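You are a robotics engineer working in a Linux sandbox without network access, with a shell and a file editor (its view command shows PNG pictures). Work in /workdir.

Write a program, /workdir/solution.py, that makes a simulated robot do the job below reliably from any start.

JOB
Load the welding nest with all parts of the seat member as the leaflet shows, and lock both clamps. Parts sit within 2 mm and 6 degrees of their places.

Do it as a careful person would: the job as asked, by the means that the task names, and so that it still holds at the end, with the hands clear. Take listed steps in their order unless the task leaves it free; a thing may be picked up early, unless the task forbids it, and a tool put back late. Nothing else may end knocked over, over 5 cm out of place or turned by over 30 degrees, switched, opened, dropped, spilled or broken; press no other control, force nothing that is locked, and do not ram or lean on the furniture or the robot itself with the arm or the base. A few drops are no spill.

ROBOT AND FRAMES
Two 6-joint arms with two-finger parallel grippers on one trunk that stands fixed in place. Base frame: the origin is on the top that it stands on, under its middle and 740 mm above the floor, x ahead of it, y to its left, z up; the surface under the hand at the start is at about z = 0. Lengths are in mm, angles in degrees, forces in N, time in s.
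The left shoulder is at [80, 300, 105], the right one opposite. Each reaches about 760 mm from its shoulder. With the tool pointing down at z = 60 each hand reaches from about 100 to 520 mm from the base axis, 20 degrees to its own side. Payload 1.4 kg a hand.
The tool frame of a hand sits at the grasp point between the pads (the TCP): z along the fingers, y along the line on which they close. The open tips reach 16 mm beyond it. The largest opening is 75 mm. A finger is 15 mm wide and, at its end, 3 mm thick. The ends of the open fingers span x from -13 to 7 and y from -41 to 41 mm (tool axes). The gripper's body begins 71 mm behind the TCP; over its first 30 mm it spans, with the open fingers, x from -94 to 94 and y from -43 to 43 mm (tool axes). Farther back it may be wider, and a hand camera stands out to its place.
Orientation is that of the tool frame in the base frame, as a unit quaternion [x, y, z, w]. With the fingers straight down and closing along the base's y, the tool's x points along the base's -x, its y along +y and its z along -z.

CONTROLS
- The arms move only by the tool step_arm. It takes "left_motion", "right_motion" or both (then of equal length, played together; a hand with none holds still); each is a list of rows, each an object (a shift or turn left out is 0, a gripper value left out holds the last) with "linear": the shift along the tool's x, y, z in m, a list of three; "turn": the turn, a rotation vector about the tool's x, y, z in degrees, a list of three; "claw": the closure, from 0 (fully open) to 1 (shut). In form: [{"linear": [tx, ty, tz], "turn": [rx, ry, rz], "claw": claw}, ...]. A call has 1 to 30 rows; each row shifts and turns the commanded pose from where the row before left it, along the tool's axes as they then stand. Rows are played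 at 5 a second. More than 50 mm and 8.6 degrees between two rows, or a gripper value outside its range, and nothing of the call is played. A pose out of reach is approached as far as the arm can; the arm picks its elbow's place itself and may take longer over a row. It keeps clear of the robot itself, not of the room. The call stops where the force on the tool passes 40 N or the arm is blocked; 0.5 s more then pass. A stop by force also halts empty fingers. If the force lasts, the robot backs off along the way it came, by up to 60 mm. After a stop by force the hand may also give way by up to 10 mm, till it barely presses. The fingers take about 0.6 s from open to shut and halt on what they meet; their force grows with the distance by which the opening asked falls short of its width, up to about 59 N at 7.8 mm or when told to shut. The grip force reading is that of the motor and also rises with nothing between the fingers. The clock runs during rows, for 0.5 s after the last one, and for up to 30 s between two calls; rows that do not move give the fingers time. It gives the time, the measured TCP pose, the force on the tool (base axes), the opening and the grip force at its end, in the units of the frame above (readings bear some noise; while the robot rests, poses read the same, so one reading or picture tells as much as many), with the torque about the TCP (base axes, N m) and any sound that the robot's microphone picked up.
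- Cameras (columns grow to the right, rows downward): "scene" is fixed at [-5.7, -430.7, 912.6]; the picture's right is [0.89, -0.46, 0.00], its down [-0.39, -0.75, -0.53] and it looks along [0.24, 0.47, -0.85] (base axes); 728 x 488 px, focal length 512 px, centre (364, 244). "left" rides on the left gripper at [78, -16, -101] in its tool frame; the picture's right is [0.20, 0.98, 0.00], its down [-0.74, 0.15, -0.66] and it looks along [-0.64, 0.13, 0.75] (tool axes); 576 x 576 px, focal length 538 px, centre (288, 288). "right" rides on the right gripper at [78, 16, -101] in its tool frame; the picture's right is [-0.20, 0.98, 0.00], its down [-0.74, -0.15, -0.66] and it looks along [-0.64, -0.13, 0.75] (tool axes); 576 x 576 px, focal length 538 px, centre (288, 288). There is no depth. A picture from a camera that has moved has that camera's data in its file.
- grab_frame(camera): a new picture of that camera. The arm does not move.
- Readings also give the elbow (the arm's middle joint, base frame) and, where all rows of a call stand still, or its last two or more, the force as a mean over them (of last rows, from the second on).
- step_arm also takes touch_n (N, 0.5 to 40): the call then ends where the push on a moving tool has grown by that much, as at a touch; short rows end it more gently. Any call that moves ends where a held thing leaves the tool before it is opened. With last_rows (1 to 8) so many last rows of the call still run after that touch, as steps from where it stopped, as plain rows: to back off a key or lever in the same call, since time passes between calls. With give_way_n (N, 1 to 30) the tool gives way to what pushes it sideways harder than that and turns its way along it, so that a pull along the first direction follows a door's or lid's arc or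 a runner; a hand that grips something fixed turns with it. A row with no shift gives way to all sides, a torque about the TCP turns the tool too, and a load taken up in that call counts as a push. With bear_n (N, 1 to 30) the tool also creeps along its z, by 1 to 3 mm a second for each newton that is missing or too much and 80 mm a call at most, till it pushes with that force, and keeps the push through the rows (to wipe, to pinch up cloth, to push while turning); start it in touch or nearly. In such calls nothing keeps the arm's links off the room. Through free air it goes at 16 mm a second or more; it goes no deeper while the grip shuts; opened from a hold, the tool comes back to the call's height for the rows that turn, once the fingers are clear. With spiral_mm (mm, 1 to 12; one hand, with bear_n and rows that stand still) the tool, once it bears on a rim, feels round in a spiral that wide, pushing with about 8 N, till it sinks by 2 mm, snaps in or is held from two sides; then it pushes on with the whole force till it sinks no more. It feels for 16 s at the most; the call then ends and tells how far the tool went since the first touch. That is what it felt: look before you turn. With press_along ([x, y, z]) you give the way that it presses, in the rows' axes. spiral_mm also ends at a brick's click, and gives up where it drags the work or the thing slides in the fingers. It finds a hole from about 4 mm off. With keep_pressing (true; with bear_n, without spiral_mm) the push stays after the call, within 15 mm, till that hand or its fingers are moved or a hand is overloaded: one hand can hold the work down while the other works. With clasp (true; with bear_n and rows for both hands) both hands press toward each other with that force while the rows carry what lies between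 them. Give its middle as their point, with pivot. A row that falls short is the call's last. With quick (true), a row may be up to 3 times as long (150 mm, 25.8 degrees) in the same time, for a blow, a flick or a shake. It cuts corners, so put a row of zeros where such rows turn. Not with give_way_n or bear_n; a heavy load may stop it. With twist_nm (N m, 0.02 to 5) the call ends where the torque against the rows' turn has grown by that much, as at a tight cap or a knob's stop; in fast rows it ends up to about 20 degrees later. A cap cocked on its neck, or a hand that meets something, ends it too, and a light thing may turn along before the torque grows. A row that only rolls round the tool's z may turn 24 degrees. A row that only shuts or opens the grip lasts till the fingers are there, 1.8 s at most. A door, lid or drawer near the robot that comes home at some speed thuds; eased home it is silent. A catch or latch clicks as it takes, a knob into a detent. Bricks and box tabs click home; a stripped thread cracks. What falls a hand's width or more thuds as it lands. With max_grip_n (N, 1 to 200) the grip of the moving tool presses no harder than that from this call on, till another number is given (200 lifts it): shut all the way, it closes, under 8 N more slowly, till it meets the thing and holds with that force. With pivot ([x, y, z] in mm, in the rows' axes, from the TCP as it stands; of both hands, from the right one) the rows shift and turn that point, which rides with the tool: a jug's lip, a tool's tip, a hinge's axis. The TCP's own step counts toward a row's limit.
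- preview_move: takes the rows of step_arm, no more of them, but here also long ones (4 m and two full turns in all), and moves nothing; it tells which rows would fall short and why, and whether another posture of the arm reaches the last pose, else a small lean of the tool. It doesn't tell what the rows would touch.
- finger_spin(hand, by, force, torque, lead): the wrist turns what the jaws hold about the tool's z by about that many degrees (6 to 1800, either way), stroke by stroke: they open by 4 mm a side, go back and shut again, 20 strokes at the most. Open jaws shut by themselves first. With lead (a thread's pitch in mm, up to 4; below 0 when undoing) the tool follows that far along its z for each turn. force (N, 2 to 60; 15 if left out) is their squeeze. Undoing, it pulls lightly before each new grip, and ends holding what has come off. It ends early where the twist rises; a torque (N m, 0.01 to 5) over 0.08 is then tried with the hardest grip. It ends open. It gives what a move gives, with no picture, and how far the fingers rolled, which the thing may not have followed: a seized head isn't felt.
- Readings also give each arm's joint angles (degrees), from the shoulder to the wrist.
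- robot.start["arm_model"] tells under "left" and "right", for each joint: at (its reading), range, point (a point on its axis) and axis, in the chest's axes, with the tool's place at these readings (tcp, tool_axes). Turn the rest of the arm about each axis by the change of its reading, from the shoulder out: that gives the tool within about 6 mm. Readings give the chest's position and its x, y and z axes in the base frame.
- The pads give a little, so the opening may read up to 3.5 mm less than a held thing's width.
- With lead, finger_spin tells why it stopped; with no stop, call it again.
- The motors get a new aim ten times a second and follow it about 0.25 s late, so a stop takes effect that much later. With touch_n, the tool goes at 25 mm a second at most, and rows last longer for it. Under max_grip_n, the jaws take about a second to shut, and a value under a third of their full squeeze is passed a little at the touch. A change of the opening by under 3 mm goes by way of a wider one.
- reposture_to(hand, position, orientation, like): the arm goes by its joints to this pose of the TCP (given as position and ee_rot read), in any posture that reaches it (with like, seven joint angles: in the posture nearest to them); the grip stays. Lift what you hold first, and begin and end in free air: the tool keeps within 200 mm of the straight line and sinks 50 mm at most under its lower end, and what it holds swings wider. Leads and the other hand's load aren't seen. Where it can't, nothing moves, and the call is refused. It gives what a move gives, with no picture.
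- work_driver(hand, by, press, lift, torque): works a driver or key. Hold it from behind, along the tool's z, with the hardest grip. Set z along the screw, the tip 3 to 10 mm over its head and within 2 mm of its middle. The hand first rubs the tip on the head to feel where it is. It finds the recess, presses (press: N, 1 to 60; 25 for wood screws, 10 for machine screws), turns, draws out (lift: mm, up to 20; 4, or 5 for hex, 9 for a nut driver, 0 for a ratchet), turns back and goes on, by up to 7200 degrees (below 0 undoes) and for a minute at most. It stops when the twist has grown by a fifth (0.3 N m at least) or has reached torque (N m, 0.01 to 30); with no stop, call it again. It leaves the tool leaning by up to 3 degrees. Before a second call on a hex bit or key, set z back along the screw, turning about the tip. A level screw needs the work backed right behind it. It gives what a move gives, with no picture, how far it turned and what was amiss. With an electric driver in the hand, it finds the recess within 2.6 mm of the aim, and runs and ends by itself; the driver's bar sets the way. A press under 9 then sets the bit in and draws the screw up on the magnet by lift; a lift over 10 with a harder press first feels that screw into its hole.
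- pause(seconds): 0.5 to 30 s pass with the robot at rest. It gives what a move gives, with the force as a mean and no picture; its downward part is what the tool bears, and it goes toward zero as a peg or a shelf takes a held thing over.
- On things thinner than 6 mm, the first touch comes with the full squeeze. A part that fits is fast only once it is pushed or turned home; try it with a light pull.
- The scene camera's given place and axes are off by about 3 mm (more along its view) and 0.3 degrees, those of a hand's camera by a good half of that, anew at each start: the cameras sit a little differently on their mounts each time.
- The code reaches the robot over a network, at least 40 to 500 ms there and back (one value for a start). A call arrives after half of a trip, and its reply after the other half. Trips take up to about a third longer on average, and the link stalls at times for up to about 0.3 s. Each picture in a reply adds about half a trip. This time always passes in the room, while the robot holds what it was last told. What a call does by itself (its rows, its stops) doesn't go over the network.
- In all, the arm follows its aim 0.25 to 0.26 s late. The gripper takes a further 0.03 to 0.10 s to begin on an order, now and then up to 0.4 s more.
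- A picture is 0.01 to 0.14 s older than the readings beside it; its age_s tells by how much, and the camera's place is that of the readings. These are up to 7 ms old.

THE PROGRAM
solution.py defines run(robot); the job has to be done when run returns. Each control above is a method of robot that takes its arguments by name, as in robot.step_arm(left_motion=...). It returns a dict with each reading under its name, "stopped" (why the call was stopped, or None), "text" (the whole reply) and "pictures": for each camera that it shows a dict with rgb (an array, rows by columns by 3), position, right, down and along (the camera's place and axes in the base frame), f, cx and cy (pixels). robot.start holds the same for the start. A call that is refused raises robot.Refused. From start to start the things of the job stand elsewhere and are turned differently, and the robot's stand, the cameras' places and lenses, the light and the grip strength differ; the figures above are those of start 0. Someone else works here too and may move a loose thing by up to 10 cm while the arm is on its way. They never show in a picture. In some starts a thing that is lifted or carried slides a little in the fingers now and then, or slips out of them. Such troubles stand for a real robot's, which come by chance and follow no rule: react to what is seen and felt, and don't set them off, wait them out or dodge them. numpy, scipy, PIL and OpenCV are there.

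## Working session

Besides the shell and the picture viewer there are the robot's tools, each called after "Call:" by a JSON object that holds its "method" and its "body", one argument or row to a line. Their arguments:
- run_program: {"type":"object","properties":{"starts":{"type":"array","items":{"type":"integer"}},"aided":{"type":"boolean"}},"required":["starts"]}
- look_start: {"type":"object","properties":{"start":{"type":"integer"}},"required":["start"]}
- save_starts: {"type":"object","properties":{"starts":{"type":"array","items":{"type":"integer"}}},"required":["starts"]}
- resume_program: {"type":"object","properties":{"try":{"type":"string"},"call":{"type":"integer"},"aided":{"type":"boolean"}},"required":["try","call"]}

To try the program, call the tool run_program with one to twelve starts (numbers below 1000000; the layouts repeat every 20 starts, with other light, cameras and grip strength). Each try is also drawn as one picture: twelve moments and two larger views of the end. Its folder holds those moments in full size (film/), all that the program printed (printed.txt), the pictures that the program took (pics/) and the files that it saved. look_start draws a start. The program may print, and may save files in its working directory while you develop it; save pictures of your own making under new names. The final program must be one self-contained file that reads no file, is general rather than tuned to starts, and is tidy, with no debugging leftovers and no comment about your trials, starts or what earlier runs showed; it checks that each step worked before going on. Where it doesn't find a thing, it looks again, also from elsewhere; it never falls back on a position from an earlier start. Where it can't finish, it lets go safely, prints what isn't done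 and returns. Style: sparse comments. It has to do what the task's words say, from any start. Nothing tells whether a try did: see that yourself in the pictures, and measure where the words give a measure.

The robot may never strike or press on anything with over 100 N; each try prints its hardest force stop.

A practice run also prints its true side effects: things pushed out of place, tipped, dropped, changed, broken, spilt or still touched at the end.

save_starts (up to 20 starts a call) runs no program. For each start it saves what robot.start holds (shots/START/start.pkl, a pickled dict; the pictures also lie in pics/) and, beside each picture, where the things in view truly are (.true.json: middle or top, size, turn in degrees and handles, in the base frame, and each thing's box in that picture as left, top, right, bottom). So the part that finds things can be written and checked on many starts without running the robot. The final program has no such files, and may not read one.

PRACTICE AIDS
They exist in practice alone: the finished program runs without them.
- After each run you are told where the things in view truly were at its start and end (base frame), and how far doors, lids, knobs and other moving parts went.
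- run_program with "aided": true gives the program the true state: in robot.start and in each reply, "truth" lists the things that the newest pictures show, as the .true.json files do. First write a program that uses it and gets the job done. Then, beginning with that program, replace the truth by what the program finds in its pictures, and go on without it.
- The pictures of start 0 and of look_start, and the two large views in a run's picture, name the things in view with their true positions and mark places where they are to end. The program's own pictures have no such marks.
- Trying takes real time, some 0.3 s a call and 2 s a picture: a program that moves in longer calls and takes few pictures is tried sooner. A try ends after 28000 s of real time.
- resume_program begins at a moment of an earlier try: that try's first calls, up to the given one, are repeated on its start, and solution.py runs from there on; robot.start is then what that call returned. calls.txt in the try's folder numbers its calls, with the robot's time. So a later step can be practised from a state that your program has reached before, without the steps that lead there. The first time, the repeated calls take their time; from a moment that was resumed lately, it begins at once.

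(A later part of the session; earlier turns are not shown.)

```bash
cd /workdir; cat src/i_job.py
```

```text
# ---------------------------------------------------------------- handling parts

class Grasp:
    """A tool pose in a part's frame. Only a square grasp will do for loading the nest."""

    def __init__(self, kind, turn, roll, pitch, along, shallow):
        skew = turn % kind.period % 180
        self.width = kind.width if not skew else 2 if kind is BRACKET else 22
        self.opening = min(75, self.width + 22)
        self.square = not (skew or roll or along or shallow)
        self.cost = (pitch / 13) ** 2 + abs(roll) * (1 if kind is NUT else 0.5) + 6 * bool(skew) + abs(along) / 5 + shallow / 2
        T = shift(along, 0, shallow) @ frame(rz(turn) @ rx(roll) @ ry(-pitch) @ DOWN, kind.hold)
        tips = [(x, s * self.width / 2, z) for x, z in ((7, 16), (-7, 16), (-13, 9), (-31, -14)) for s in (-1, 1)]
        floor = max(2, kind.tips + shallow - self.width * math.sin(math.radians(abs(roll))))
        self.pose = T @ shift(0, 0, (floor - apply(T, tips)[:, 2].min()) / T[2, 2])
        self.headroom = (floor - kind.body.high[2] - 8) / T[2, 2]


@functools.lru_cache(None)
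def grasps(kind):
    turns = {BRACKET: (0, 90, 180, 270), NUT: (0, 15, 30, 45)}.get(kind, (0,))
    rolls = (0, 7, -7, 14, -14, 22, -22)[:{NUT: 3, TUBE: 5}.get(kind)]
    pitches = (0, 8, -8, 16, -16, 24, -24, 32, -32, 38, -38, 44, -44)
    places = (0, 25, -25) if kind is STIFFENER else (0,)
    ways = itertools.product(turns, rolls, pitches, places, (0, 9) if kind is TUBE else (0,))
    return sorted((Grasp(kind, *way) for way in ways), key=lambda grasp: grasp.cost)


class Job(Bench):
    def table_effort(self, room, T, grasp):
        """The effort of working on the table with the tool at T, and how far to open the fingers for it."""
        options, shunned = [], sum(40 for failed in self.failures if norm(gap(failed, T)) < 22)
        for opening in (grasp.opening, grasp.width + 12):
            effort = room.effort([T, back(T, grasp.headroom)], back(T, 65), make_hand(opening, room.arm.sign, grasp.width))
            options.append((effort + shunned + 3 * len(options), opening))
            if effort < 8:
                break
        return least(options)

    def take(self, room, kind, pose, grasp):
        """The least effort of a grasp over the turns that leave the part looking the same, and that turn."""
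        return least((self.table_effort(room, pose @ turn @ grasp.pose, grasp)[0], turn) for turn in kind.turns)

    def give(self, room, kind, seat, tool):
        def effort(T):
            hand = make_hand(kind.width + 6, room.arm.sign)
            return room.effort([T, up(T, kind.rise + 5)], up(T, PIN_TOP + 22 - seat[2, 3]), hand)

        return least((effort(self.nest.pose() @ seat @ turn @ tool), seat @ turn) for turn in kind.turns)

    def gives(self, kind, seat):
        """The least effort of loading a part, and by how much it is harder with each arm and square grasp."""
        efforts = {}
        for room in (self.room(arm) for arm in self.arms):
            for grasp in grasps(kind):
                if grasp.square:
                    efforts[room.arm, grasp] = self.give(room, kind, seat, grasp.pose)[0] / 2 + grasp.cost
        easiest = min(efforts.values())
        if math.isinf(easiest):
            raise Trouble(f'the place of the {kind.name} is out of reach')
        return easiest, {way: effort - easiest for way, effort in efforts.items()}

    def plan(self, part, pose, gives, detour=30, limit=math.inf):
        """The effort, arm, grasp and turn with which to pick up a part, for the nest or else for a stop."""
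        best, rooms = (limit, None, None, None), {arm: self.room(arm, part) for arm in self.arms}
        ways = [(min(gives.get((arm, grasp), math.inf), detour + grasp.cost), arm, grasp)
                for arm in self.arms for grasp in grasps(part.kind)]
        for cost, arm, grasp in sorted(ways, key=lambda way: way[0]):
            if cost + 1 >= best[0]:
                break
            effort, turn = self.take(rooms[arm], part.kind, pose, grasp)
            best = least([best, (cost + effort, arm, grasp, turn)])
        return best

    def choose_stop(self, arm, gives):
        """Where to put the held part down so that it can be loaded from there."""
        part, room, best = arm.held, self.room(arm), (math.inf, None)
        grasp = copy.copy(arm.grasp)
        grasp.pose = inv(part.local())
        for count, (risk, pose) in enumerate(self.free_places(part, arm, min(gives, key=gives.get, default=[arm])[0])):
            effort, turn = self.take(room, part.kind, pose, grasp)
            if effort + risk < best[0]:
                onward = self.plan(part, pose, gives, math.inf, 200 * bool(gives))[0]
                best = least([best, (effort + risk + onward, pose @ turn)])
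            if best[0] < 8 + count or count > 80:
                break
        if best[1] is None:
            raise Trouble(f'no room to put the {part.kind.name} down')
        return best[1]

    def free_places(self, part, first, second):
        """Poses on the table with the risk that it is not bare there, the handiest for both arms first."""
        cloud = self.room(first, part).cloud
        cloud = cloud[cloud[:, 2] < 200]
        grid = np.array(list(itertools.product(range(100, 520, 20), range(-660, 661, 20))), float)
        gaps = cKDTree(cloud[:, :2]).query(grid)[0]
        tall = cKDTree(cloud[cloud[:, 2] > 50, :2]).query(grid)[0]
        risks = cv2.blur(np.where(self.area, 200.0 * (self.doubt > 0), 2000), (30, 30))

        def risk(points):
            return ndimage.map_coordinates(risks, ((points[:, :2] - CORNER) / CELL).T, order=0, cval=2000)

        cost = sum(((norm(grid - arm.base[:2], 1) - 300) / 60) ** 2 for arm in (first, second))
        cost += 250 / (gaps + 1) + 400 / (tall + 1) + norm(grid - part.pose()[:2, 3], 1) / 300 + risk(grid) / 10
        tried = []
        for x, y in grid[np.argsort(cost)][:500]:
            for yaw in range(0, part.kind.period, 30):
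                pose = frame(rz(yaw), (x, y, 0))
                flat = apply(inv(pose), cloud * (1, 1, 0) + (0, 0, 5))
                fresh = all(norm(np.subtract((x, y, 2 * yaw), old)) > 55 for old in tried)
                if fresh and part.kind.hull.distance(flat).min() > 18:
                    tried.append((x, y, 2 * yaw))
                    yield risk(apply(pose, part.kind.core)).mean(), pose

    def sight(self, arm, part):
        view = self.look(arm.side)
        self.see_nest(view)
        count, share = self.in_sight(view, part)
        if count > 25:
            score = self.observe(view, part).score
            part.score = score if share > 0.6 or count > 120 else max(score, part.score)
        if part.score < 0.52:
            self.forget(part)
            raise Trouble(f'the {part.kind.name} is not where it was')

    def fetch(self, kind, gives):
        """Pick up the handiest loose part of a kind."""
        self.search(lambda: all(sum(part.kind is k for part in self.parts) >= len(k.seats) for k in KINDS), 8)
        if not self.loose(kind):
            self.doubt, self.phantoms = self.doubt + 0.1 * self.odds, []
            self.search(lambda: self.loose(kind), 25)
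        if not self.loose(kind):
            raise Trouble(f'no {kind.name} is to be found')
        best = (math.inf, None)
        raised = [part for part in self.loose(kind) if part.pose()[2, 3] > 25]
        for part in raised or sorted(self.loose(kind), key=lambda part: -part.score)[:len(kind.seats)]:
            best = least([best, (*self.plan(part, part.pose(), gives, limit=best[0]), part)])
        if best[1] is None:
            self.forget(part)
            raise Trouble(f'the {kind.name} cannot be grasped')
        effort, arm, grasp, turn, part = best
        self.align(arm)
        self.park(self.other(arm))
        expected = part.pose()
        opening = self.table_effort(self.room(arm, part), expected @ turn @ grasp.pose, grasp)[1]
        self.travel(arm, arm.joints_near(back(expected @ turn @ grasp.pose, 65)), opening)
        arm.open_to(opening)
        part.loosen(on_table(6, 4 * (kind is not TUBE)))
        part.score = 0.0
        self.review(self.look(arm.side))
        now, opening = self.table_effort(self.room(arm, part), part.pose() @ turn @ grasp.pose, grasp)
        if part not in self.parts or norm(gap(expected, part.pose())) > 30 or now > effort + 15:
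            raise Trouble(f'the {kind.name} is not where it was')
        self.failures.append(part.pose() @ turn @ grasp.pose)
        self.pick(arm, part, turn, grasp, opening)
        self.failures.pop()

    def pick(self, arm, part, turn, grasp, opening):
        kind = part.kind
        arm.open_to(opening)
        for distance, tolerance in ((grasp.headroom, 2.5), (3, 1.5), (0, 0.8 if kind is NUT else 1.2)):
            T = back(part.pose() @ turn @ grasp.pose, distance)
            if distance:
                arm.move(T, 15)
            if arm.settle(T, tolerance) > (6 if distance else 3 if kind is NUT else 4.5):
                raise Trouble(f'the way to the {kind.name} is blocked')
            if distance:
                self.sight(arm, part)
        self.doubt_levers(arm, 15)
        local, on_pins = inv(arm.pose()) @ part.pose() @ turn, part.pose()[2, 3] > 25
        local = shift(0, -apply(local @ grasp.pose, (0, 0, 0))[1], 0) @ local
        arm.open_to(0)
        if not max(0.3, grasp.width - 6) < arm.width < grasp.width + (3 if grasp.square else 12):
            arm.open_to(opening)
            raise Trouble(f'the fingers missed the {kind.name}')
        part.put(local, [1.5, 0.7, 1.5, 1, 2.5, 2] if grasp.square else [3, 3, 3, 8, 8, 10], arm)
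        arm.held, arm.load, arm.grasp, arm.tried = part, kind.mass, grasp, False
        if on_pins:
            arm.move(up(arm.pose(), PIN_TOP + 15 - part.pose()[2, 3]), 8)
        else:
            arm.follow(self.room(arm).way_out(), 17)
        self.observe(self.look(arm.side), part)

    def check_hold(self, arm):
        """Measure how the part lies in the fingers, in which it may have slid; False if it is not seen."""
        part, view = arm.held, self.look(arm.side)
        local, others = part.local(), self.bodies(part)
        self.see_nest(view)
        fit = locate(view, part.body, part.pose(), IN_HAND, others)
        for scale in (1, 2):
            slides = scale * np.diag([6 + part.kind.reach / 6, 0, 6, 0, 12, 0])
            ways = np.array([100 * gap(local, nudge(np.eye(4), slide / 100) @ local) for slide in slides])
            wide = ways.T @ ways + np.diag(IN_HAND ** 2) * scale ** 4
            far = locate(view, part.body, part.pose(), wide, others, tries=5000 * scale ** 2, keep=5)
            slide = gap(part.pose(), far.pose)
            merit = far.score * min(1, far.count / (fit.count + 1)) ** 0.5 - 0.015 * slide @ np.linalg.solve(wide, slide)
            if far.score > 0.52 and merit > fit.score + 0.03:
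                fit, local = far, inv(arm.pose()) @ far.pose
            if fit.score > 0.47:
                part.put(local, IN_HAND, arm)
                self.observe(view, part, 0.4, start=fit.pose)
                return True
        return False

    def let_go(self, arm, width, seat=None):
        part, pose = arm.held, arm.held.pose()
        arm.held, arm.load = None, 0.0
        part.seat, part.sure = seat, False
        if seat is None:
            part.put(frame(rz(yaw_of(pose)), pose[:3, 3] * (1, 1, 0)), on_table(3, 3))
        else:
            part.put(seat, PLAY, self.nest)
        self.dress_nest()
        arm.open_to(width)

    def set_down(self, arm, pose):
        part = arm.held
        self.travel(arm, arm.joints_near(back(pose @ inv(part.local()), 60)))
        seen = self.check_hold(arm)
        T = pose @ inv(part.local())
        arm.move(up(T, 8), 15)
        arm.settle(up(T, 6), 2.5, apply(part.local(), part.kind.hull.points))
        arm.move(up(T, -1), 5)
        self.let_go(arm, arm.width + 22)
        if not seen:
            self.forget(part)
        arm.move(back(T, 65))

    def insert(self, arm, seat):
        part = arm.held
        kind = part.kind

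        def goal(height):
            shy = np.interp(height - kind.rise, (8, 16), (0, -3))
            return self.nest.pose() @ shift(shy, 0, height) @ seat @ inv(part.local())

        def holes():
            return apply(part.local(), kind.holes)

        def heights():
            return (apply(inv(self.nest.pose() @ seat) @ part.pose(), kind.holes) - kind.holes)[:, 2]

        def check():
            if not self.check_hold(arm) or any(arm.joints(goal(level), 0.5) is None for level in (0, kind.rise)):
                raise Trouble(f'the {kind.name} lies awkwardly in the fingers')

        self.travel(arm, arm.joints_near(goal(PIN_TOP + 22 - seat[2, 3])))
        check()
        for _ in range(4):
            arm.follow([arm.joints_near(goal(kind.rise + above)) for above in (18, 9)], 12)
            arm.settle(goal(kind.rise + 7), 2.0, holes())
            check()
            arm.settle(goal(kind.rise + 4), 0.9, holes(), 10)
            level = kind.rise + 4
            while 1 < heights().mean() < level + 8 and level > -5:
                level -= 4 if level > kind.rise - 12 else np.clip(level, 3, 10)
                arm.move(goal(level), 8)
            self.check_hold(arm)
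            if np.abs(heights()).max() < 4.5:
                return
            arm.move(up(arm.pose(), kind.rise + 6 - heights().min()), 12)
        raise Trouble(f'the {kind.name} does not go onto the pins')

    def leave_nest(self, arm, height):
        """Rise with the hand leaning away from the clamps' pads."""
        tips = frame(self.nest.pose()[:3, :3], apply(arm.pose(), (0, 0, 8)))
        path = [tips @ frame(ry(-4), (x, 0, z)) @ inv(tips) @ arm.pose() for x, z in ((-1, 14), (-3, 28), (-10, height))]
        arm.follow([arm.joints_near(T) for T in path], 12)

    def check_seat(self, part, *views):
        """See that a loaded part sits in its place. If not, it counts as loose again."""
        seat, askew = part.seat, Fit(None, 0.6)
        for view in itertools.chain(views, self.views_of(self.aligned or self.arms, part.cloud())):
            self.dress_nest(part)
            self.see_nest(view)
            part.put(seat, PLAY, self.nest)
            if self.in_sight(view, part)[0] > 20:
                seen = self.observe(view, part).score > 0.5
                part.sure = seen and part.kind.apart(seat, part.local()) < 3.5 + part.kind.reach / 50
                if not part.sure:
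                    fit = locate(view, part.body, up(part.pose(), 10), (4, 4, 12, 6, 6, 6), self.bodies(part), tries=8000)
                    askew = max(askew, fit, key=lambda fit: fit.score)
            self.dress_nest()
            if part.sure:
                return
        part.seat = None
        self.dress_nest()
        if askew.pose is None:
            self.forget(part)
        else:
            part.put(askew.pose, PLAY)
        raise Trouble(f'the {part.kind.name} does not sit in its place')

    def deliver(self, arm, seat, easiest, gives):
        """Load the held part if it is well held for that, else put it down for another grasp."""
        part, kind = arm.held, arm.held.kind
        square = max(abs((part.local() @ turn)[1, 1]) for turn in kind.turns) > 0.985
        effort, target = self.give(self.room(arm), kind, seat, inv(part.local()))
        if not square or arm.tried or self.ajar() or effort / 2 > easiest + 50:
            self.set_down(arm, self.choose_stop(arm, gives))
            return
        arm.tried = True
        self.insert(arm, target)
        self.let_go(arm, kind.width + 8, seat)
        self.leave_nest(arm, PIN_TOP + 15 - seat[2, 3])
        self.check_seat(part, self.look(arm.side))

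    def ajar(self):
        return [clamp for clamp in self.clamps if clamp.angle < Clamp.OPEN]

    def recover(self):
        """Get the hands clear after a step went wrong, and notice a lost part."""
        for arm in self.arms:
            self.doubt_levers(arm, 70)
            with contextlib.suppress(Trouble):
                if arm.held:
                    arm.play([{}] * 5)
                    if arm.width < max(0.3, arm.grasp.width - 11):
                        self.forget(arm.held)
                        arm.held, arm.load = None, 0.0
                if arm.held and arm.adrift:
                    arm.move(up(arm.pose(), 30), 10)
                elif arm.adrift or arm.pose()[2, 3] < 65:
                    arm.move(back(arm.pose(), 45), 15)

    def persist(self, step, done, tries):
        trouble = Trouble('too many tries')
        for _ in range(tries):
            try:
                step()
            except Trouble as error:
                trouble = error
                self.recover()
            if done():
                return
        raise trouble

    def load(self, kind, seat):
        easiest, gives = self.gives(kind, seat)

        def seated():
            return [part for part in self.parts if part.seat is seat]

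        def step():
            self.check_levers()
            if self.holding():
                self.deliver(self.holding()[0], seat, easiest, gives)
            elif seated():
                self.check_seat(seated()[0])
            elif self.ajar():
                self.turn_lever(self.ajar()[0], Clamp.OPEN)
            else:
                self.fetch(kind, gives)

        self.persist(step, lambda: any(part.sure for part in seated()), 24)

    def swing(self, clamp, point, width, goal, grip):
        """Take a lever at this point of it and turn it to the angle goal."""
        def tool(angle, pitch):
            return self.nest.pose() @ frame(ry(-pitch) @ DOWN, apply(clamp.at(angle), point))

        def effort(room, angle, pitch):
            T = tool(angle, pitch)
            return room.effort([T], back(T, 50), make_hand(width + 20, room.arm.sign))

        self.dress_nest(clamp)
        rooms = [self.room(arm) for arm in self.arms]
        self.dress_nest()
        pitches, sweep = range(-16, 49, 8), clamp.angle - goal
        efforts = {room: [[effort(room, angle, p) for p in pitches] for angle in (clamp.angle, goal)] for room in rooms}
        cost, arm, first, last = least((a + b + abs(q - p - np.clip(sweep, -24, 24)) / 4 + (p / 20) ** 2, room.arm, p, q)
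                                       for room, (starts, ends) in efforts.items()
                                       for a, p in zip(starts, pitches) for b, q in zip(ends, pitches))
        if math.isinf(cost):
            raise Trouble(f'the {clamp.name} is out of reach')
        self.park(self.other(arm))
        self.travel(arm, arm.joints_near(back(tool(clamp.angle, first), 50)), width + 20)
        arm.open_to(width + 20)
        self.see_lever(self.look(arm.side), clamp)
        if abs(clamp.angle - goal - sweep) > 12:
            raise Trouble(f'the {clamp.name} has moved')
        clamp.sure = False
        for distance, tolerance in ((30, 3), (0, 2)):
            arm.move(back(tool(clamp.angle, first), distance), 15)
            arm.settle(back(tool(clamp.angle, first), distance), tolerance)
        try:
            arm.play([{'claw': 1}, {}], max_grip_n=grip)
            if abs(arm.width - width) > 5:
                raise Trouble(f'the fingers missed the {clamp.name}')
            arc = np.linspace((clamp.angle, first), (goal, last), 2 + int(abs(sweep) / 3))[1:]
            arm.follow([arm.joints_near(tool(angle, pitch)) for angle, pitch in arc], 8)
            clamp.angle = np.clip(goal, Clamp.SHUT, Clamp.OPEN)
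            self.dress_nest()
        finally:
            arm.play([{'claw': 1 - (width + 20) / 75}, {}], max_grip_n=200)
            arm.move(back(arm.pose(), 50))
        self.see_lever(self.look(arm.side), clamp)

    def turn_lever(self, clamp, goal):
        """The handle can be reached only near the shut end, so the rest of the way goes by the clamp's arm."""
        if goal == Clamp.SHUT and clamp.angle < 45:
            self.swing(clamp, (0, 0, 78), 18, -12, 200)
        elif clamp.angle < 22:
            self.swing(clamp, (0, 0, 78), 18, 40, 200)
        else:
            self.swing(clamp, (-78, 0, 0), 11, 28 if goal == Clamp.SHUT else 104, 8)

    def lock(self):
        def unlocked():
            return [clamp for clamp in self.clamps if clamp.angle > 5]

        def step():
            self.check_levers()
            if unlocked():
                self.turn_lever(unlocked()[0], Clamp.SHUT)
                for clamp in self.clamps:
                    clamp.sure &= bool(unlocked())

        self.persist(step, lambda: not unlocked() and all(clamp.sure for clamp in self.clamps), 16)

    def survey(self):
        for arm in self.arms:
            self.find_fingers(arm)
        self.review(self.look('scene'))
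        for arm in self.arms:
            self.park(arm)
        self.search(lambda: self.nest.base is not None, 12)
        if self.nest.base is None:
            raise Trouble('the nest is not to be found')

    def work(self):
        self.survey()
        for kind in KINDS:
            for seat in kind.seats:
                self.load(kind, seat)
        self.lock()

    def withdraw(self):
        """Put down what is held and get the hands clear."""
        for _, arm in itertools.product(range(3), self.arms):
            try:
                if arm.held:
                    self.set_down(arm, self.choose_stop(arm, {}))
                arm.open_to(max(arm.width, 30))
                self.park(arm)
            except Trouble:
                self.recover()

    def undone(self):
        loaded = [part.kind for part in self.parts if part.sure]
        missing = [f'{len(kind.seats) - loaded.count(kind)} x {kind.name} not loaded'
                   for kind in KINDS if loaded.count(kind) < len(kind.seats)]
        return missing + [f'{clamp.name} not seen locked' for clamp in self.clamps if clamp.angle > 5 or not clamp.sure]


def run(robot):
    job = Job(robot)
    try:
        job.work()
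        print('All parts are loaded and both clamps are locked.')
    except Trouble as trouble:
        print(f'Not finished, as {trouble}: {", ".join(job.undone())}.')
    job.withdraw()
```

```bash
cd /workdir; cat src/h_cell.py src/g_room.py src/e_filter.py
```

```text
# ---------------------------------------------------------------- the bench

IN_HAND = np.array([1.2, 0.4, 1.8, 0.6, 2.5, 0.8])
PLAY = np.array([1.0, 1.0, 1.5, 0.7, 0.7, 1.5])


class Part(Thing):
    def __init__(self, estimate, kind):
        super().__init__(estimate, kind.body, None, np.zeros(6))
        self.kind, self.seat, self.score, self.sure = kind, None, 0.0, False

    def put(self, pose, spread, parent=None):
        super().put(pose, np.multiply(spread, (1, 1, 1, 1, 1, self.kind is not TUBE)), parent)

    def overlaps(self, kind, pose):
        between = inv(self.pose()) @ pose
        return min(self.kind.hull.distance(apply(between, kind.core)).min(),
                   kind.hull.distance(apply(inv(between), self.kind.core)).min()) < 0


class Clamp(Thing):
    OPEN, SHUT = 98, -3

    def __init__(self, nest, name, y, colour):
        self.name, self.y, self.angle, self.sure = name, y, self.OPEN, False
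        super().__init__(nest.estimate, make_lever(colour), self.at(self.angle), np.zeros(6), nest)

    def at(self, angle):
        return frame(ry(angle), (72, self.y, 93))


class Bench:
    """The arms, the cameras and what is known of the things. Doubt marks where unknown things may lie."""

    LOOKOUTS = ((-7, 21, 85), (15, -4, 85), (38, -38, 85))
    WRISTS = ((0, 0), (-25, 0), (25, 0), (-20, -80), (20, 80))

    def __init__(self, robot):
        self.robot, self.estimate = robot, Estimate()
        self.arms = [Arm(robot, side, self.estimate) for side in ('left', 'right')]
        self.cameras = {arm.side: Thing(self.estimate, None, MOUNTS[arm.side], np.zeros(6), arm) for arm in self.arms}
        self.cameras['scene'] = Thing(self.estimate, None, View(robot.start['pictures']['scene']).pose,
                                      [3, 3, 10, 0.3, 0.3, 0.3])
        self.nest, self.leaflet = (Thing(self.estimate, body, None, np.zeros(6)) for body in (NEST, LEAFLET))
        self.clamps = [Clamp(self.nest, 'red clamp', 54, RED), Clamp(self.nest, 'orange clamp', -54, ORANGE)]
        self.parts, self.phantoms, self.failures, self.aligned = [], [], [], []
        reach = np.min([norm(GROUND[..., :2] - arm.base[:2], 2) for arm in self.arms], 0)
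        self.odds = np.interp(reach, (80, 120, 560, 680), (0, 1, 1, 0)) * np.interp(GROUND[..., 0], (-20, 60), (0, 1))
        self.area, self.doubt = True, self.odds.copy()
        self.dress_nest()

    def dress_nest(self, without=None):
        """Model the nest with its levers and the parts that sit in it."""
        self.nest.body = NEST
        for clamp in self.clamps:
            if clamp is not without:
                self.nest.body = self.nest.body.joined(clamp.body, clamp.at(clamp.angle))
        for part in self.parts:
            if part.seat is not None and part is not without:
                self.nest.body = self.nest.body.joined(part.body, part.seat)

    def things(self, *without):
        apart = [part for part in self.parts if part.seat is None]
        return [thing for thing in [self.nest, self.leaflet, *apart] if thing.base is not None and thing not in without]

    def bodies(self, *without):
        return [(thing.body, thing.pose()) for thing in self.things(*without)]

    def loose(self, *kinds):
        return [part for part in self.parts if part.parent is None and part.kind in (kinds or KINDS)]

    def room(self, arm, *without, now=False):
        other = self.other(arm)
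        q = other.q if now else self.parking(other)
        clouds = [thing.cloud() for thing in self.things(arm.held, other.held, *without)]
        clouds += [capsule_cloud(*capsule) for capsule in [*TRUNK, other.column(), *other.links(q)]]
        return Room(arm, [*clouds, arm.plate(), other.plate(), apply(other.pose(q), make_hand(75, other.sign).cloud[::5])])

    def other(self, arm):
        return self.arms[arm is self.arms[0]]

    def holding(self):
        return [arm for arm in self.arms if arm.held]

    def parking(self, arm):
        return np.r_[arm.sign * 100, PARKED]

    def park(self, arm):
        if np.abs(arm.q - self.parking(arm)).max() > 6:
            self.travel(arm, self.parking(arm))

    def travel(self, arm, goal, opening=75):
        if goal is None:
            raise Trouble('out of reach')
        if arm.width > opening + 3:
            arm.open_to(opening)
        arm.follow(self.room(arm, now=True).route(goal, arm.hand()), 28 if arm.held else 40)
        arm.anchor()

    def look(self, name):
        camera = self.cameras[name]
        view = View(self.robot.grab_frame(camera=name)['pictures'][name])
        if camera.parent:
            camera.parent.reckon(view.pose @ inv(MOUNTS[name]))
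        view.camera, view.pose = camera, camera.pose()
        for capsule in TRUNK:
            view.cover(capsule_cloud(*capsule))
        for arm in self.arms:
            own = arm.side == name
            hand = make_fingers(round(arm.width)) if own else make_hand(round(arm.width), arm.sign)
            for solid in hand.solids:
                view.cover(apply(arm.pose(), solid.points), 5)
            if own:
                view.blind[500:] = True
            for a, b, radius in [] if own else arm.links():
                view.cover(capsule_cloud(a, b, radius + 8))
            view.cover(capsule_cloud(*arm.column()))
            view.cover(arm.plate())
        return view

    def observe(self, view, thing, least=0.5, **search):
        return self.estimate.observe(view, view.camera, thing, self.bodies(thing), least, **search)

    def find_fingers(self, arm):
        """Measure how the hand's camera sits on its mount."""
        view = View(self.robot.grab_frame(camera=arm.side)['pictures'][arm.side], MOUNTS[arm.side])
        view.blind[400:] = True
        fit = locate(view, make_fingers(round(arm.width)), np.eye(4), [1.5, 1.5, 1.5, 0.1, 0.1, 0.1])
        self.cameras[arm.side].base = inv(fit.pose) @ MOUNTS[arm.side]

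    def in_sight(self, view, thing):
        outline = Outline(view, thing.body, thing.pose(), self.bodies(thing))
        return len(outline), len(outline) / outline.possible

    def see_nest(self, view):
        return self.in_sight(view, self.nest)[0] > 60 and self.observe(view, self.nest, 0.42).score >= 0.42

    def admit(self, view, thing, fit):
        if fit.score > 0.55:
            thing.put(frame(rz(yaw_of(fit.pose)), fit.pose[:3, 3] * (1, 1, 0)), on_table(12, 3))
            self.observe(view, thing, 0.42, start=fit.pose)

    def forget(self, part):
        self.parts.remove(part)
        self.doubt += self.area * 3 * np.exp(-(norm(GROUND - part.pose()[:3, 3] * (1, 1, 0), 2) / 120) ** 2)

    def review(self, view):
        """Check the things on the table against a view, and take in new ones."""
        close = view.camera.parent is not None
        if self.nest.base is None:
            self.admit(view, self.nest, Chart(view, []).nest(self.nest.body))
            if self.nest.base is None:
                return
            away = norm(GROUND - self.nest.pose()[:3, 3], 2)
            self.area = away < 620
            self.odds = self.odds * np.interp(away, (250, 620), (1.5, 0.2)) * self.area
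            self.doubt = self.odds.copy()
        else:
            self.see_nest(view)
        if self.leaflet.base is None and not close:
            self.admit(view, self.leaflet, Chart(view, self.bodies()).leaflet())
        for part in sorted(self.loose(), key=lambda part: -part.kind.mass):
            count, share = self.in_sight(view, part)
            steep = norm(part.pose()[:3, 3] - view.pose[:3, 3]) < 2.3 * view.pose[2, 3]
            if (share > 0.35 or count > 120) and steep and (close or part.pose()[2, 3] < 25):
                score = self.observe(view, part).score
                if score > 0.5:
                    part.score = score
                elif share > 0.7 or count > 120:
                    self.forget(part)
                    self.phantoms += [part] * close
        chart = Chart(view, self.bodies(*self.loose()), self.area)
        for kind, fit in chart.parts():
            rivals = [part for part in self.loose() if part.overlaps(kind, fit.pose)]
            known = any(p.kind is kind and kind.apart(p.pose(), fit.pose) < 12 for p in rivals + self.phantoms * (not close))
            if not known and all(fit.score > part.score + 0.03 for part in rivals):
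                self.parts = [part for part in self.parts if part not in rivals] + [Part(self.estimate, kind)]
                self.parts[-1].score = fit.score
                self.admit(view, self.parts[-1], fit)
        self.doubt *= chart.materials != TABLE
        unexplained = cv2.blur(np.isin(chart.materials, (STEEL, YELLOW)).astype(np.float32), (41, 41))
        self.doubt += 4 * np.minimum(unexplained, 0.25) * self.doubt * (self.doubt < 2)

    def best_lookout(self, arms, points, weights, visited=()):
        """The arm and posture from which a hand's camera sees the most of these points, and which it sees."""
        options, fixed = [], self.bodies(*self.loose())
        view = View(self.robot.start['pictures']['left'])
        for arm, swing, posture, wrist in itertools.product(arms, range(-135, 136, 15), self.LOOKOUTS, self.WRISTS):
            q = np.r_[swing, posture, wrist]
            view.pose = arm.pose(q) @ MOUNTS[arm.side]
            pixels = view.project(points)
            seen = (np.abs(pixels - (288, 130)) < (255, 100)).all(1)
            seen |= (np.abs(pixels - 288) < (0 if arm.held else 110, 200)).all(1)
            seen[seen] = view.cast(pixels[seen], fixed)[0] > (points[seen] - view.pose[:3, 3]) @ view.pose[:3, 2] - 10
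            clear = seen * np.interp(norm(points - view.pose[:3, 3], 1) / view.pose[2, 3], (1.9, 2.2, 4), (1, 0.1, 0))
            options.append((clear @ weights, arm, q, clear))
        for gain, arm, q, clear in sorted(options, key=lambda option: -option[0]):
            hand = arm.hand() if arm.held else make_hand(75, arm.sign)
            if all(norm(q - old) > 20 for old in visited) and min(self.room(arm).clearance(q, hand)) > 30:
                return arm, q, clear
        raise Trouble('no place to look from')

    def look_from(self, arm, q):
        self.park(self.other(arm))
        self.travel(arm, q)
        if not arm.held:
            arm.open_to(75)
        return self.look(arm.side)

    def views_of(self, arms, points, count=3):
        """Views of these points, each from a new place."""
        weights, visited = np.ones(len(points)), []
        for _ in range(count):
            arm, q, clear = self.best_lookout(arms, points, weights, visited)
            weights *= 1 - 0.7 * clear
            visited.append(q)
            yield self.look_from(arm, q)

    def align(self, arm):
        """Before an arm's first work, learn its errors from views of the nest."""
        if arm not in self.aligned and any(map(self.see_nest, self.views_of([arm], self.nest.cloud()[::10]))):
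            self.aligned.append(arm)

    def see_lever(self, view, clamp):
        """Measure how far a clamp is open."""
        self.dress_nest(clamp)
        self.see_nest(view)
        for angle in sorted([clamp.angle, *range(5, 100, 15)], key=lambda angle: abs(angle - clamp.angle)):
            clamp.put(clamp.at(angle), [0.3, 0.3, 0.3, 0.1, 6, 0.1], self.nest)
            if self.in_sight(view, clamp)[0] > 25 and self.observe(view, clamp, 0.55).score >= 0.55:
                angle = rotvec(clamp.local()[:3, :3])[1]
                clamp.angle, clamp.sure = Clamp.OPEN if angle > 92 else max(angle, Clamp.SHUT), True
                break
        self.dress_nest()

    def check_levers(self):
        """Look at the levers that a hand may have moved."""
        doubtful = [clamp for clamp in self.clamps if not clamp.sure]
        if doubtful:
            points = [apply(self.nest.pose() @ c.at(angle), c.body.cloud[::20]) for c in doubtful for angle in (c.angle, 45)]
            for view in self.views_of(self.holding() or self.aligned or self.arms, np.vstack(points)):
                for clamp in doubtful:
                    self.see_lever(view, clamp)
                if all(clamp.sure for clamp in doubtful):
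                    break

    def doubt_levers(self, arm, within):
        for clamp in self.clamps:
            lever = apply(inv(arm.pose()) @ self.nest.pose() @ clamp.at(clamp.angle), clamp.body.cloud)
            clamp.sure &= arm.hand().distance(lever).min() > within

    def search(self, done, looks):
        """Look over the table, and then from wherever the most doubt can be cleared, until done."""
        self.review(self.look('scene'))
        for count in range(looks):
            if done():
                break
            doubt = cv2.blur(self.doubt, (10, 10))[5::10, 5::10]
            arm, q, clear = self.best_lookout(self.arms, GROUND[5::10, 5::10][doubt > 0.05], doubt[doubt > 0.05])
            if clear @ doubt[doubt > 0.05] < 25 / looks:
                break
            if self.nest.base is not None:
                self.align(arm)
            left = np.ones_like(doubt)
            left[doubt > 0.05] -= 0.85 * clear
            self.doubt *= np.kron(left, np.ones((10, 10)))
            self.review(self.look_from(arm, q))
            if not done() and count % 3 == 0:
                self.review(self.look('scene'))
# ---------------------------------------------------------------- keeping clear

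def tightness(clearance):
    return np.interp(clearance, (-15, -3, 0, 3, 8, 15, 30), (600, 220, 110, 50, 16, 4, 0))


class Room:
    """The points that one arm has to keep clear of."""

    POSTURES = ((-10, -11, 79), (-16, 14, 78), (-33, 30, 84), (-38, 0, 84), (14, -32, 80), (8, -12, 82), (-5, -35, 84))

    def __init__(self, arm, clouds):
        self.arm, self.cloud = arm, np.vstack(clouds)
        self.tall = self.cloud[self.cloud[:, 2] > 95]
        self.cloud = np.vstack([self.cloud, capsule_cloud(*arm.column())])

    def clearance(self, q, hand):
        """How far the hand is from things, and how far above the table."""
        T, links = self.arm.pose(q), self.arm.links(q)
        corners = apply(T, hand.points)
        near = self.cloud[((self.cloud > corners.min(0) - 60) & (self.cloud < corners.max(0) + 60)).all(1)]
        gaps = [hand.distance(apply(inv(T), near)), off_segment(corners, *links[0][:2]) - 35]
        gaps += [off_segment(self.tall, a, b) - radius for a, b, radius in links]
        return np.concatenate(gaps).min(initial=60), corners[:, 2].min()

    def effort(self, exact, rough, hand):
        """How awkward it is to work at the exact poses, coming from the rough one."""
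        if any(self.arm.joints(T, -4, 0) is None for T in exact):
            return math.inf
        qs, gaps = [], []
        for T in [*exact, nudge(exact[-1], gap(exact[-1], rough) / 2), rough]:
            qs.append(self.arm.joints(T, 2.5, 1) if len(qs) < len(exact) else self.arm.joints_near(T, 1))
            if qs[-1] is None or np.abs(qs[-1] - qs[0]).max() > 70:
                return math.inf
            room, height = self.clearance(qs[-1], hand)
            if room < -3 or height < 0.5:
                return math.inf
            gaps.append(room)
        stretch = max(0, -50 - min(q[2] for q in qs))
        return 30 / min(map(self.arm.leeway, qs[:len(exact)])) + tightness(min(gaps)) + stretch / 8

    def way_out(self):
        """The clearest way back along the fingers, veering aside where that helps."""
        T, hand, best = self.arm.pose(), self.arm.hand(), (math.inf, [None])
        for veer, yaw in [(0, 0), *itertools.product((10, 22, 40), range(0, 360, 30))]:
            if best[0] > veer:
                path = [self.arm.joints_near(shift(*rz(yaw) @ (share * veer, 0, 0)) @ back(T, distance))
                        for share, distance in ((0.25, 10), (0.6, 20), (0.9, 32), (1, 46), (1, 62))]
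                if all(q is not None for q in path):
                    best = least([best, (veer + sum(tightness(self.clearance(q, hand)[0]) for q in path), path)])
        return best[1]

    def passable(self, a, b, hand, ends, margin):
        length = np.abs(b - a) @ (9, 9, 9, 6, 5, 3)
        s = 0
        while s < length:
            q = a + (b - a) * s / length
            need = min(margin, *(gap_there - 2 + margin * np.abs(q - end).max() / 30 for end, gap_there in ends))
            spare = min(self.clearance(q, hand)) - need
            if spare < 0:
                return False
            s += 20 + 1.5 * spare
        return True

    def route(self, goal, hand):
        start = self.arm.q
        ends = [(q, min(self.clearance(q, hand))) for q in (start, goal)]
        nodes = [start, goal]
        for q, lift in itertools.product((start, goal), (40, 90, 150)):
            T = self.arm.pose(q)
            nodes += [self.arm.joints_near(X, 1) for X in (shift(0, 0, lift) @ T, T @ shift(0, 0, -lift))]
        swings, rolls = (start[0], (start[0] + goal[0]) / 2, goal[0]), (start[5], goal[5])
        nodes += [np.r_[swing, posture, 0, roll] for swing in swings for posture in self.POSTURES for roll in rolls]
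        nodes = np.array([q for q in nodes if q is not None])
        for margin in (28, 16, 6, 0):
            lengths, checked = norm((nodes[:, None] - nodes) * (1.5, 1.5, 1.5, 1, 1, 0.5), 2) + 8, set()
            while (before := dijkstra(lengths, indices=0, return_predecessors=True)[1])[1] >= 0:
                path = [1]
                while path[0]:
                    path.insert(0, before[path[0]])
                for a, b in sorted(set(zip(path, path[1:])) - checked):
                    if not self.passable(nodes[a], nodes[b], hand, ends, margin):
                        lengths[a, b] = lengths[b, a] = 0
                        break
                    checked.add((a, b))
                else:
                    return list(nodes[path[1:]])
        raise Trouble('no free way')
# ---------------------------------------------------------------- what is where

class Estimate:
    """One Kalman filter over the errors of arms and cameras and the poses of things."""

    def __init__(self):
        self.mean, self.covariance = np.zeros(0), np.zeros((0, 0))

    def add(self, spread):
        index = len(self.mean) + np.arange(len(spread))
        self.mean = np.r_[self.mean, np.zeros(len(spread))]
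        self.covariance = block_diag(self.covariance, np.diag(np.square(spread)))
        return index

    def fade(self, index, spread, keep=0.0):
        self.mean[index] *= keep
        self.covariance[index] *= keep
        self.covariance[:, index] *= keep
        self.covariance[index, index] += (1 - keep ** 2) * np.square(spread)

    def observe(self, view, camera, thing, others, least, **search):
        """Look for a thing where it should be; a fit that scores at least so much updates the filter."""
        seen = inv(camera.pose()) @ thing.pose()
        H = np.zeros((6, len(self.mean)))
        for k in set(camera.states()) ^ set(thing.states()):
            self.mean[k] += 0.01
            H[:, k] = 100 * gap(seen, inv(camera.pose()) @ thing.pose())
            self.mean[k] -= 0.01
        size, sight = norm(thing.body.high - thing.body.low), inv(seen)[:3, 3]
        blur = 0.15 + norm(sight) / 1500
        noise = blur ** 2 * block_diag(np.eye(3) + np.outer(sight, sight) * (2 / size) ** 2, np.eye(3) * (120 / size) ** 2)
        prior = H @ self.covariance @ H.T + noise
        view.pose = camera.pose()
        fit = locate(view, thing.body, thing.pose(), prior, others, **search)
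        if fit.score >= least:
            gain = self.covariance @ H.T @ np.linalg.inv(prior)
            posterior = np.linalg.inv(np.linalg.inv(prior) + fit.information)
            self.mean += gain @ gap(thing.pose(), fit.pose)
            self.covariance -= gain @ (prior - posterior) @ gain.T
            self.covariance = (self.covariance + self.covariance.T) / 2
            view.pose = camera.pose()
        return fit


class Thing:
    """Something whose pose, on the table or on its parent, the filter follows."""

    def __init__(self, estimate, body, pose, spread, parent=None):
        self.estimate, self.body, self.index = estimate, body, estimate.add(spread)
        self.base, self.parent = pose, parent

    def put(self, pose, spread, parent=None):
        self.base, self.parent = pose, parent
        self.estimate.fade(self.index, spread)

    def loosen(self, spread):
        self.estimate.covariance[self.index, self.index] += np.square(spread)

    def states(self):
        return [*self.index, *(self.parent.states() if self.parent else ())]

    def local(self):
        return nudge(self.base, self.estimate.mean[self.index])

    def pose(self):
        return self.parent.pose() @ self.local() if self.parent else self.local()

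    def cloud(self):
        return apply(self.pose(), self.body.cloud)
```

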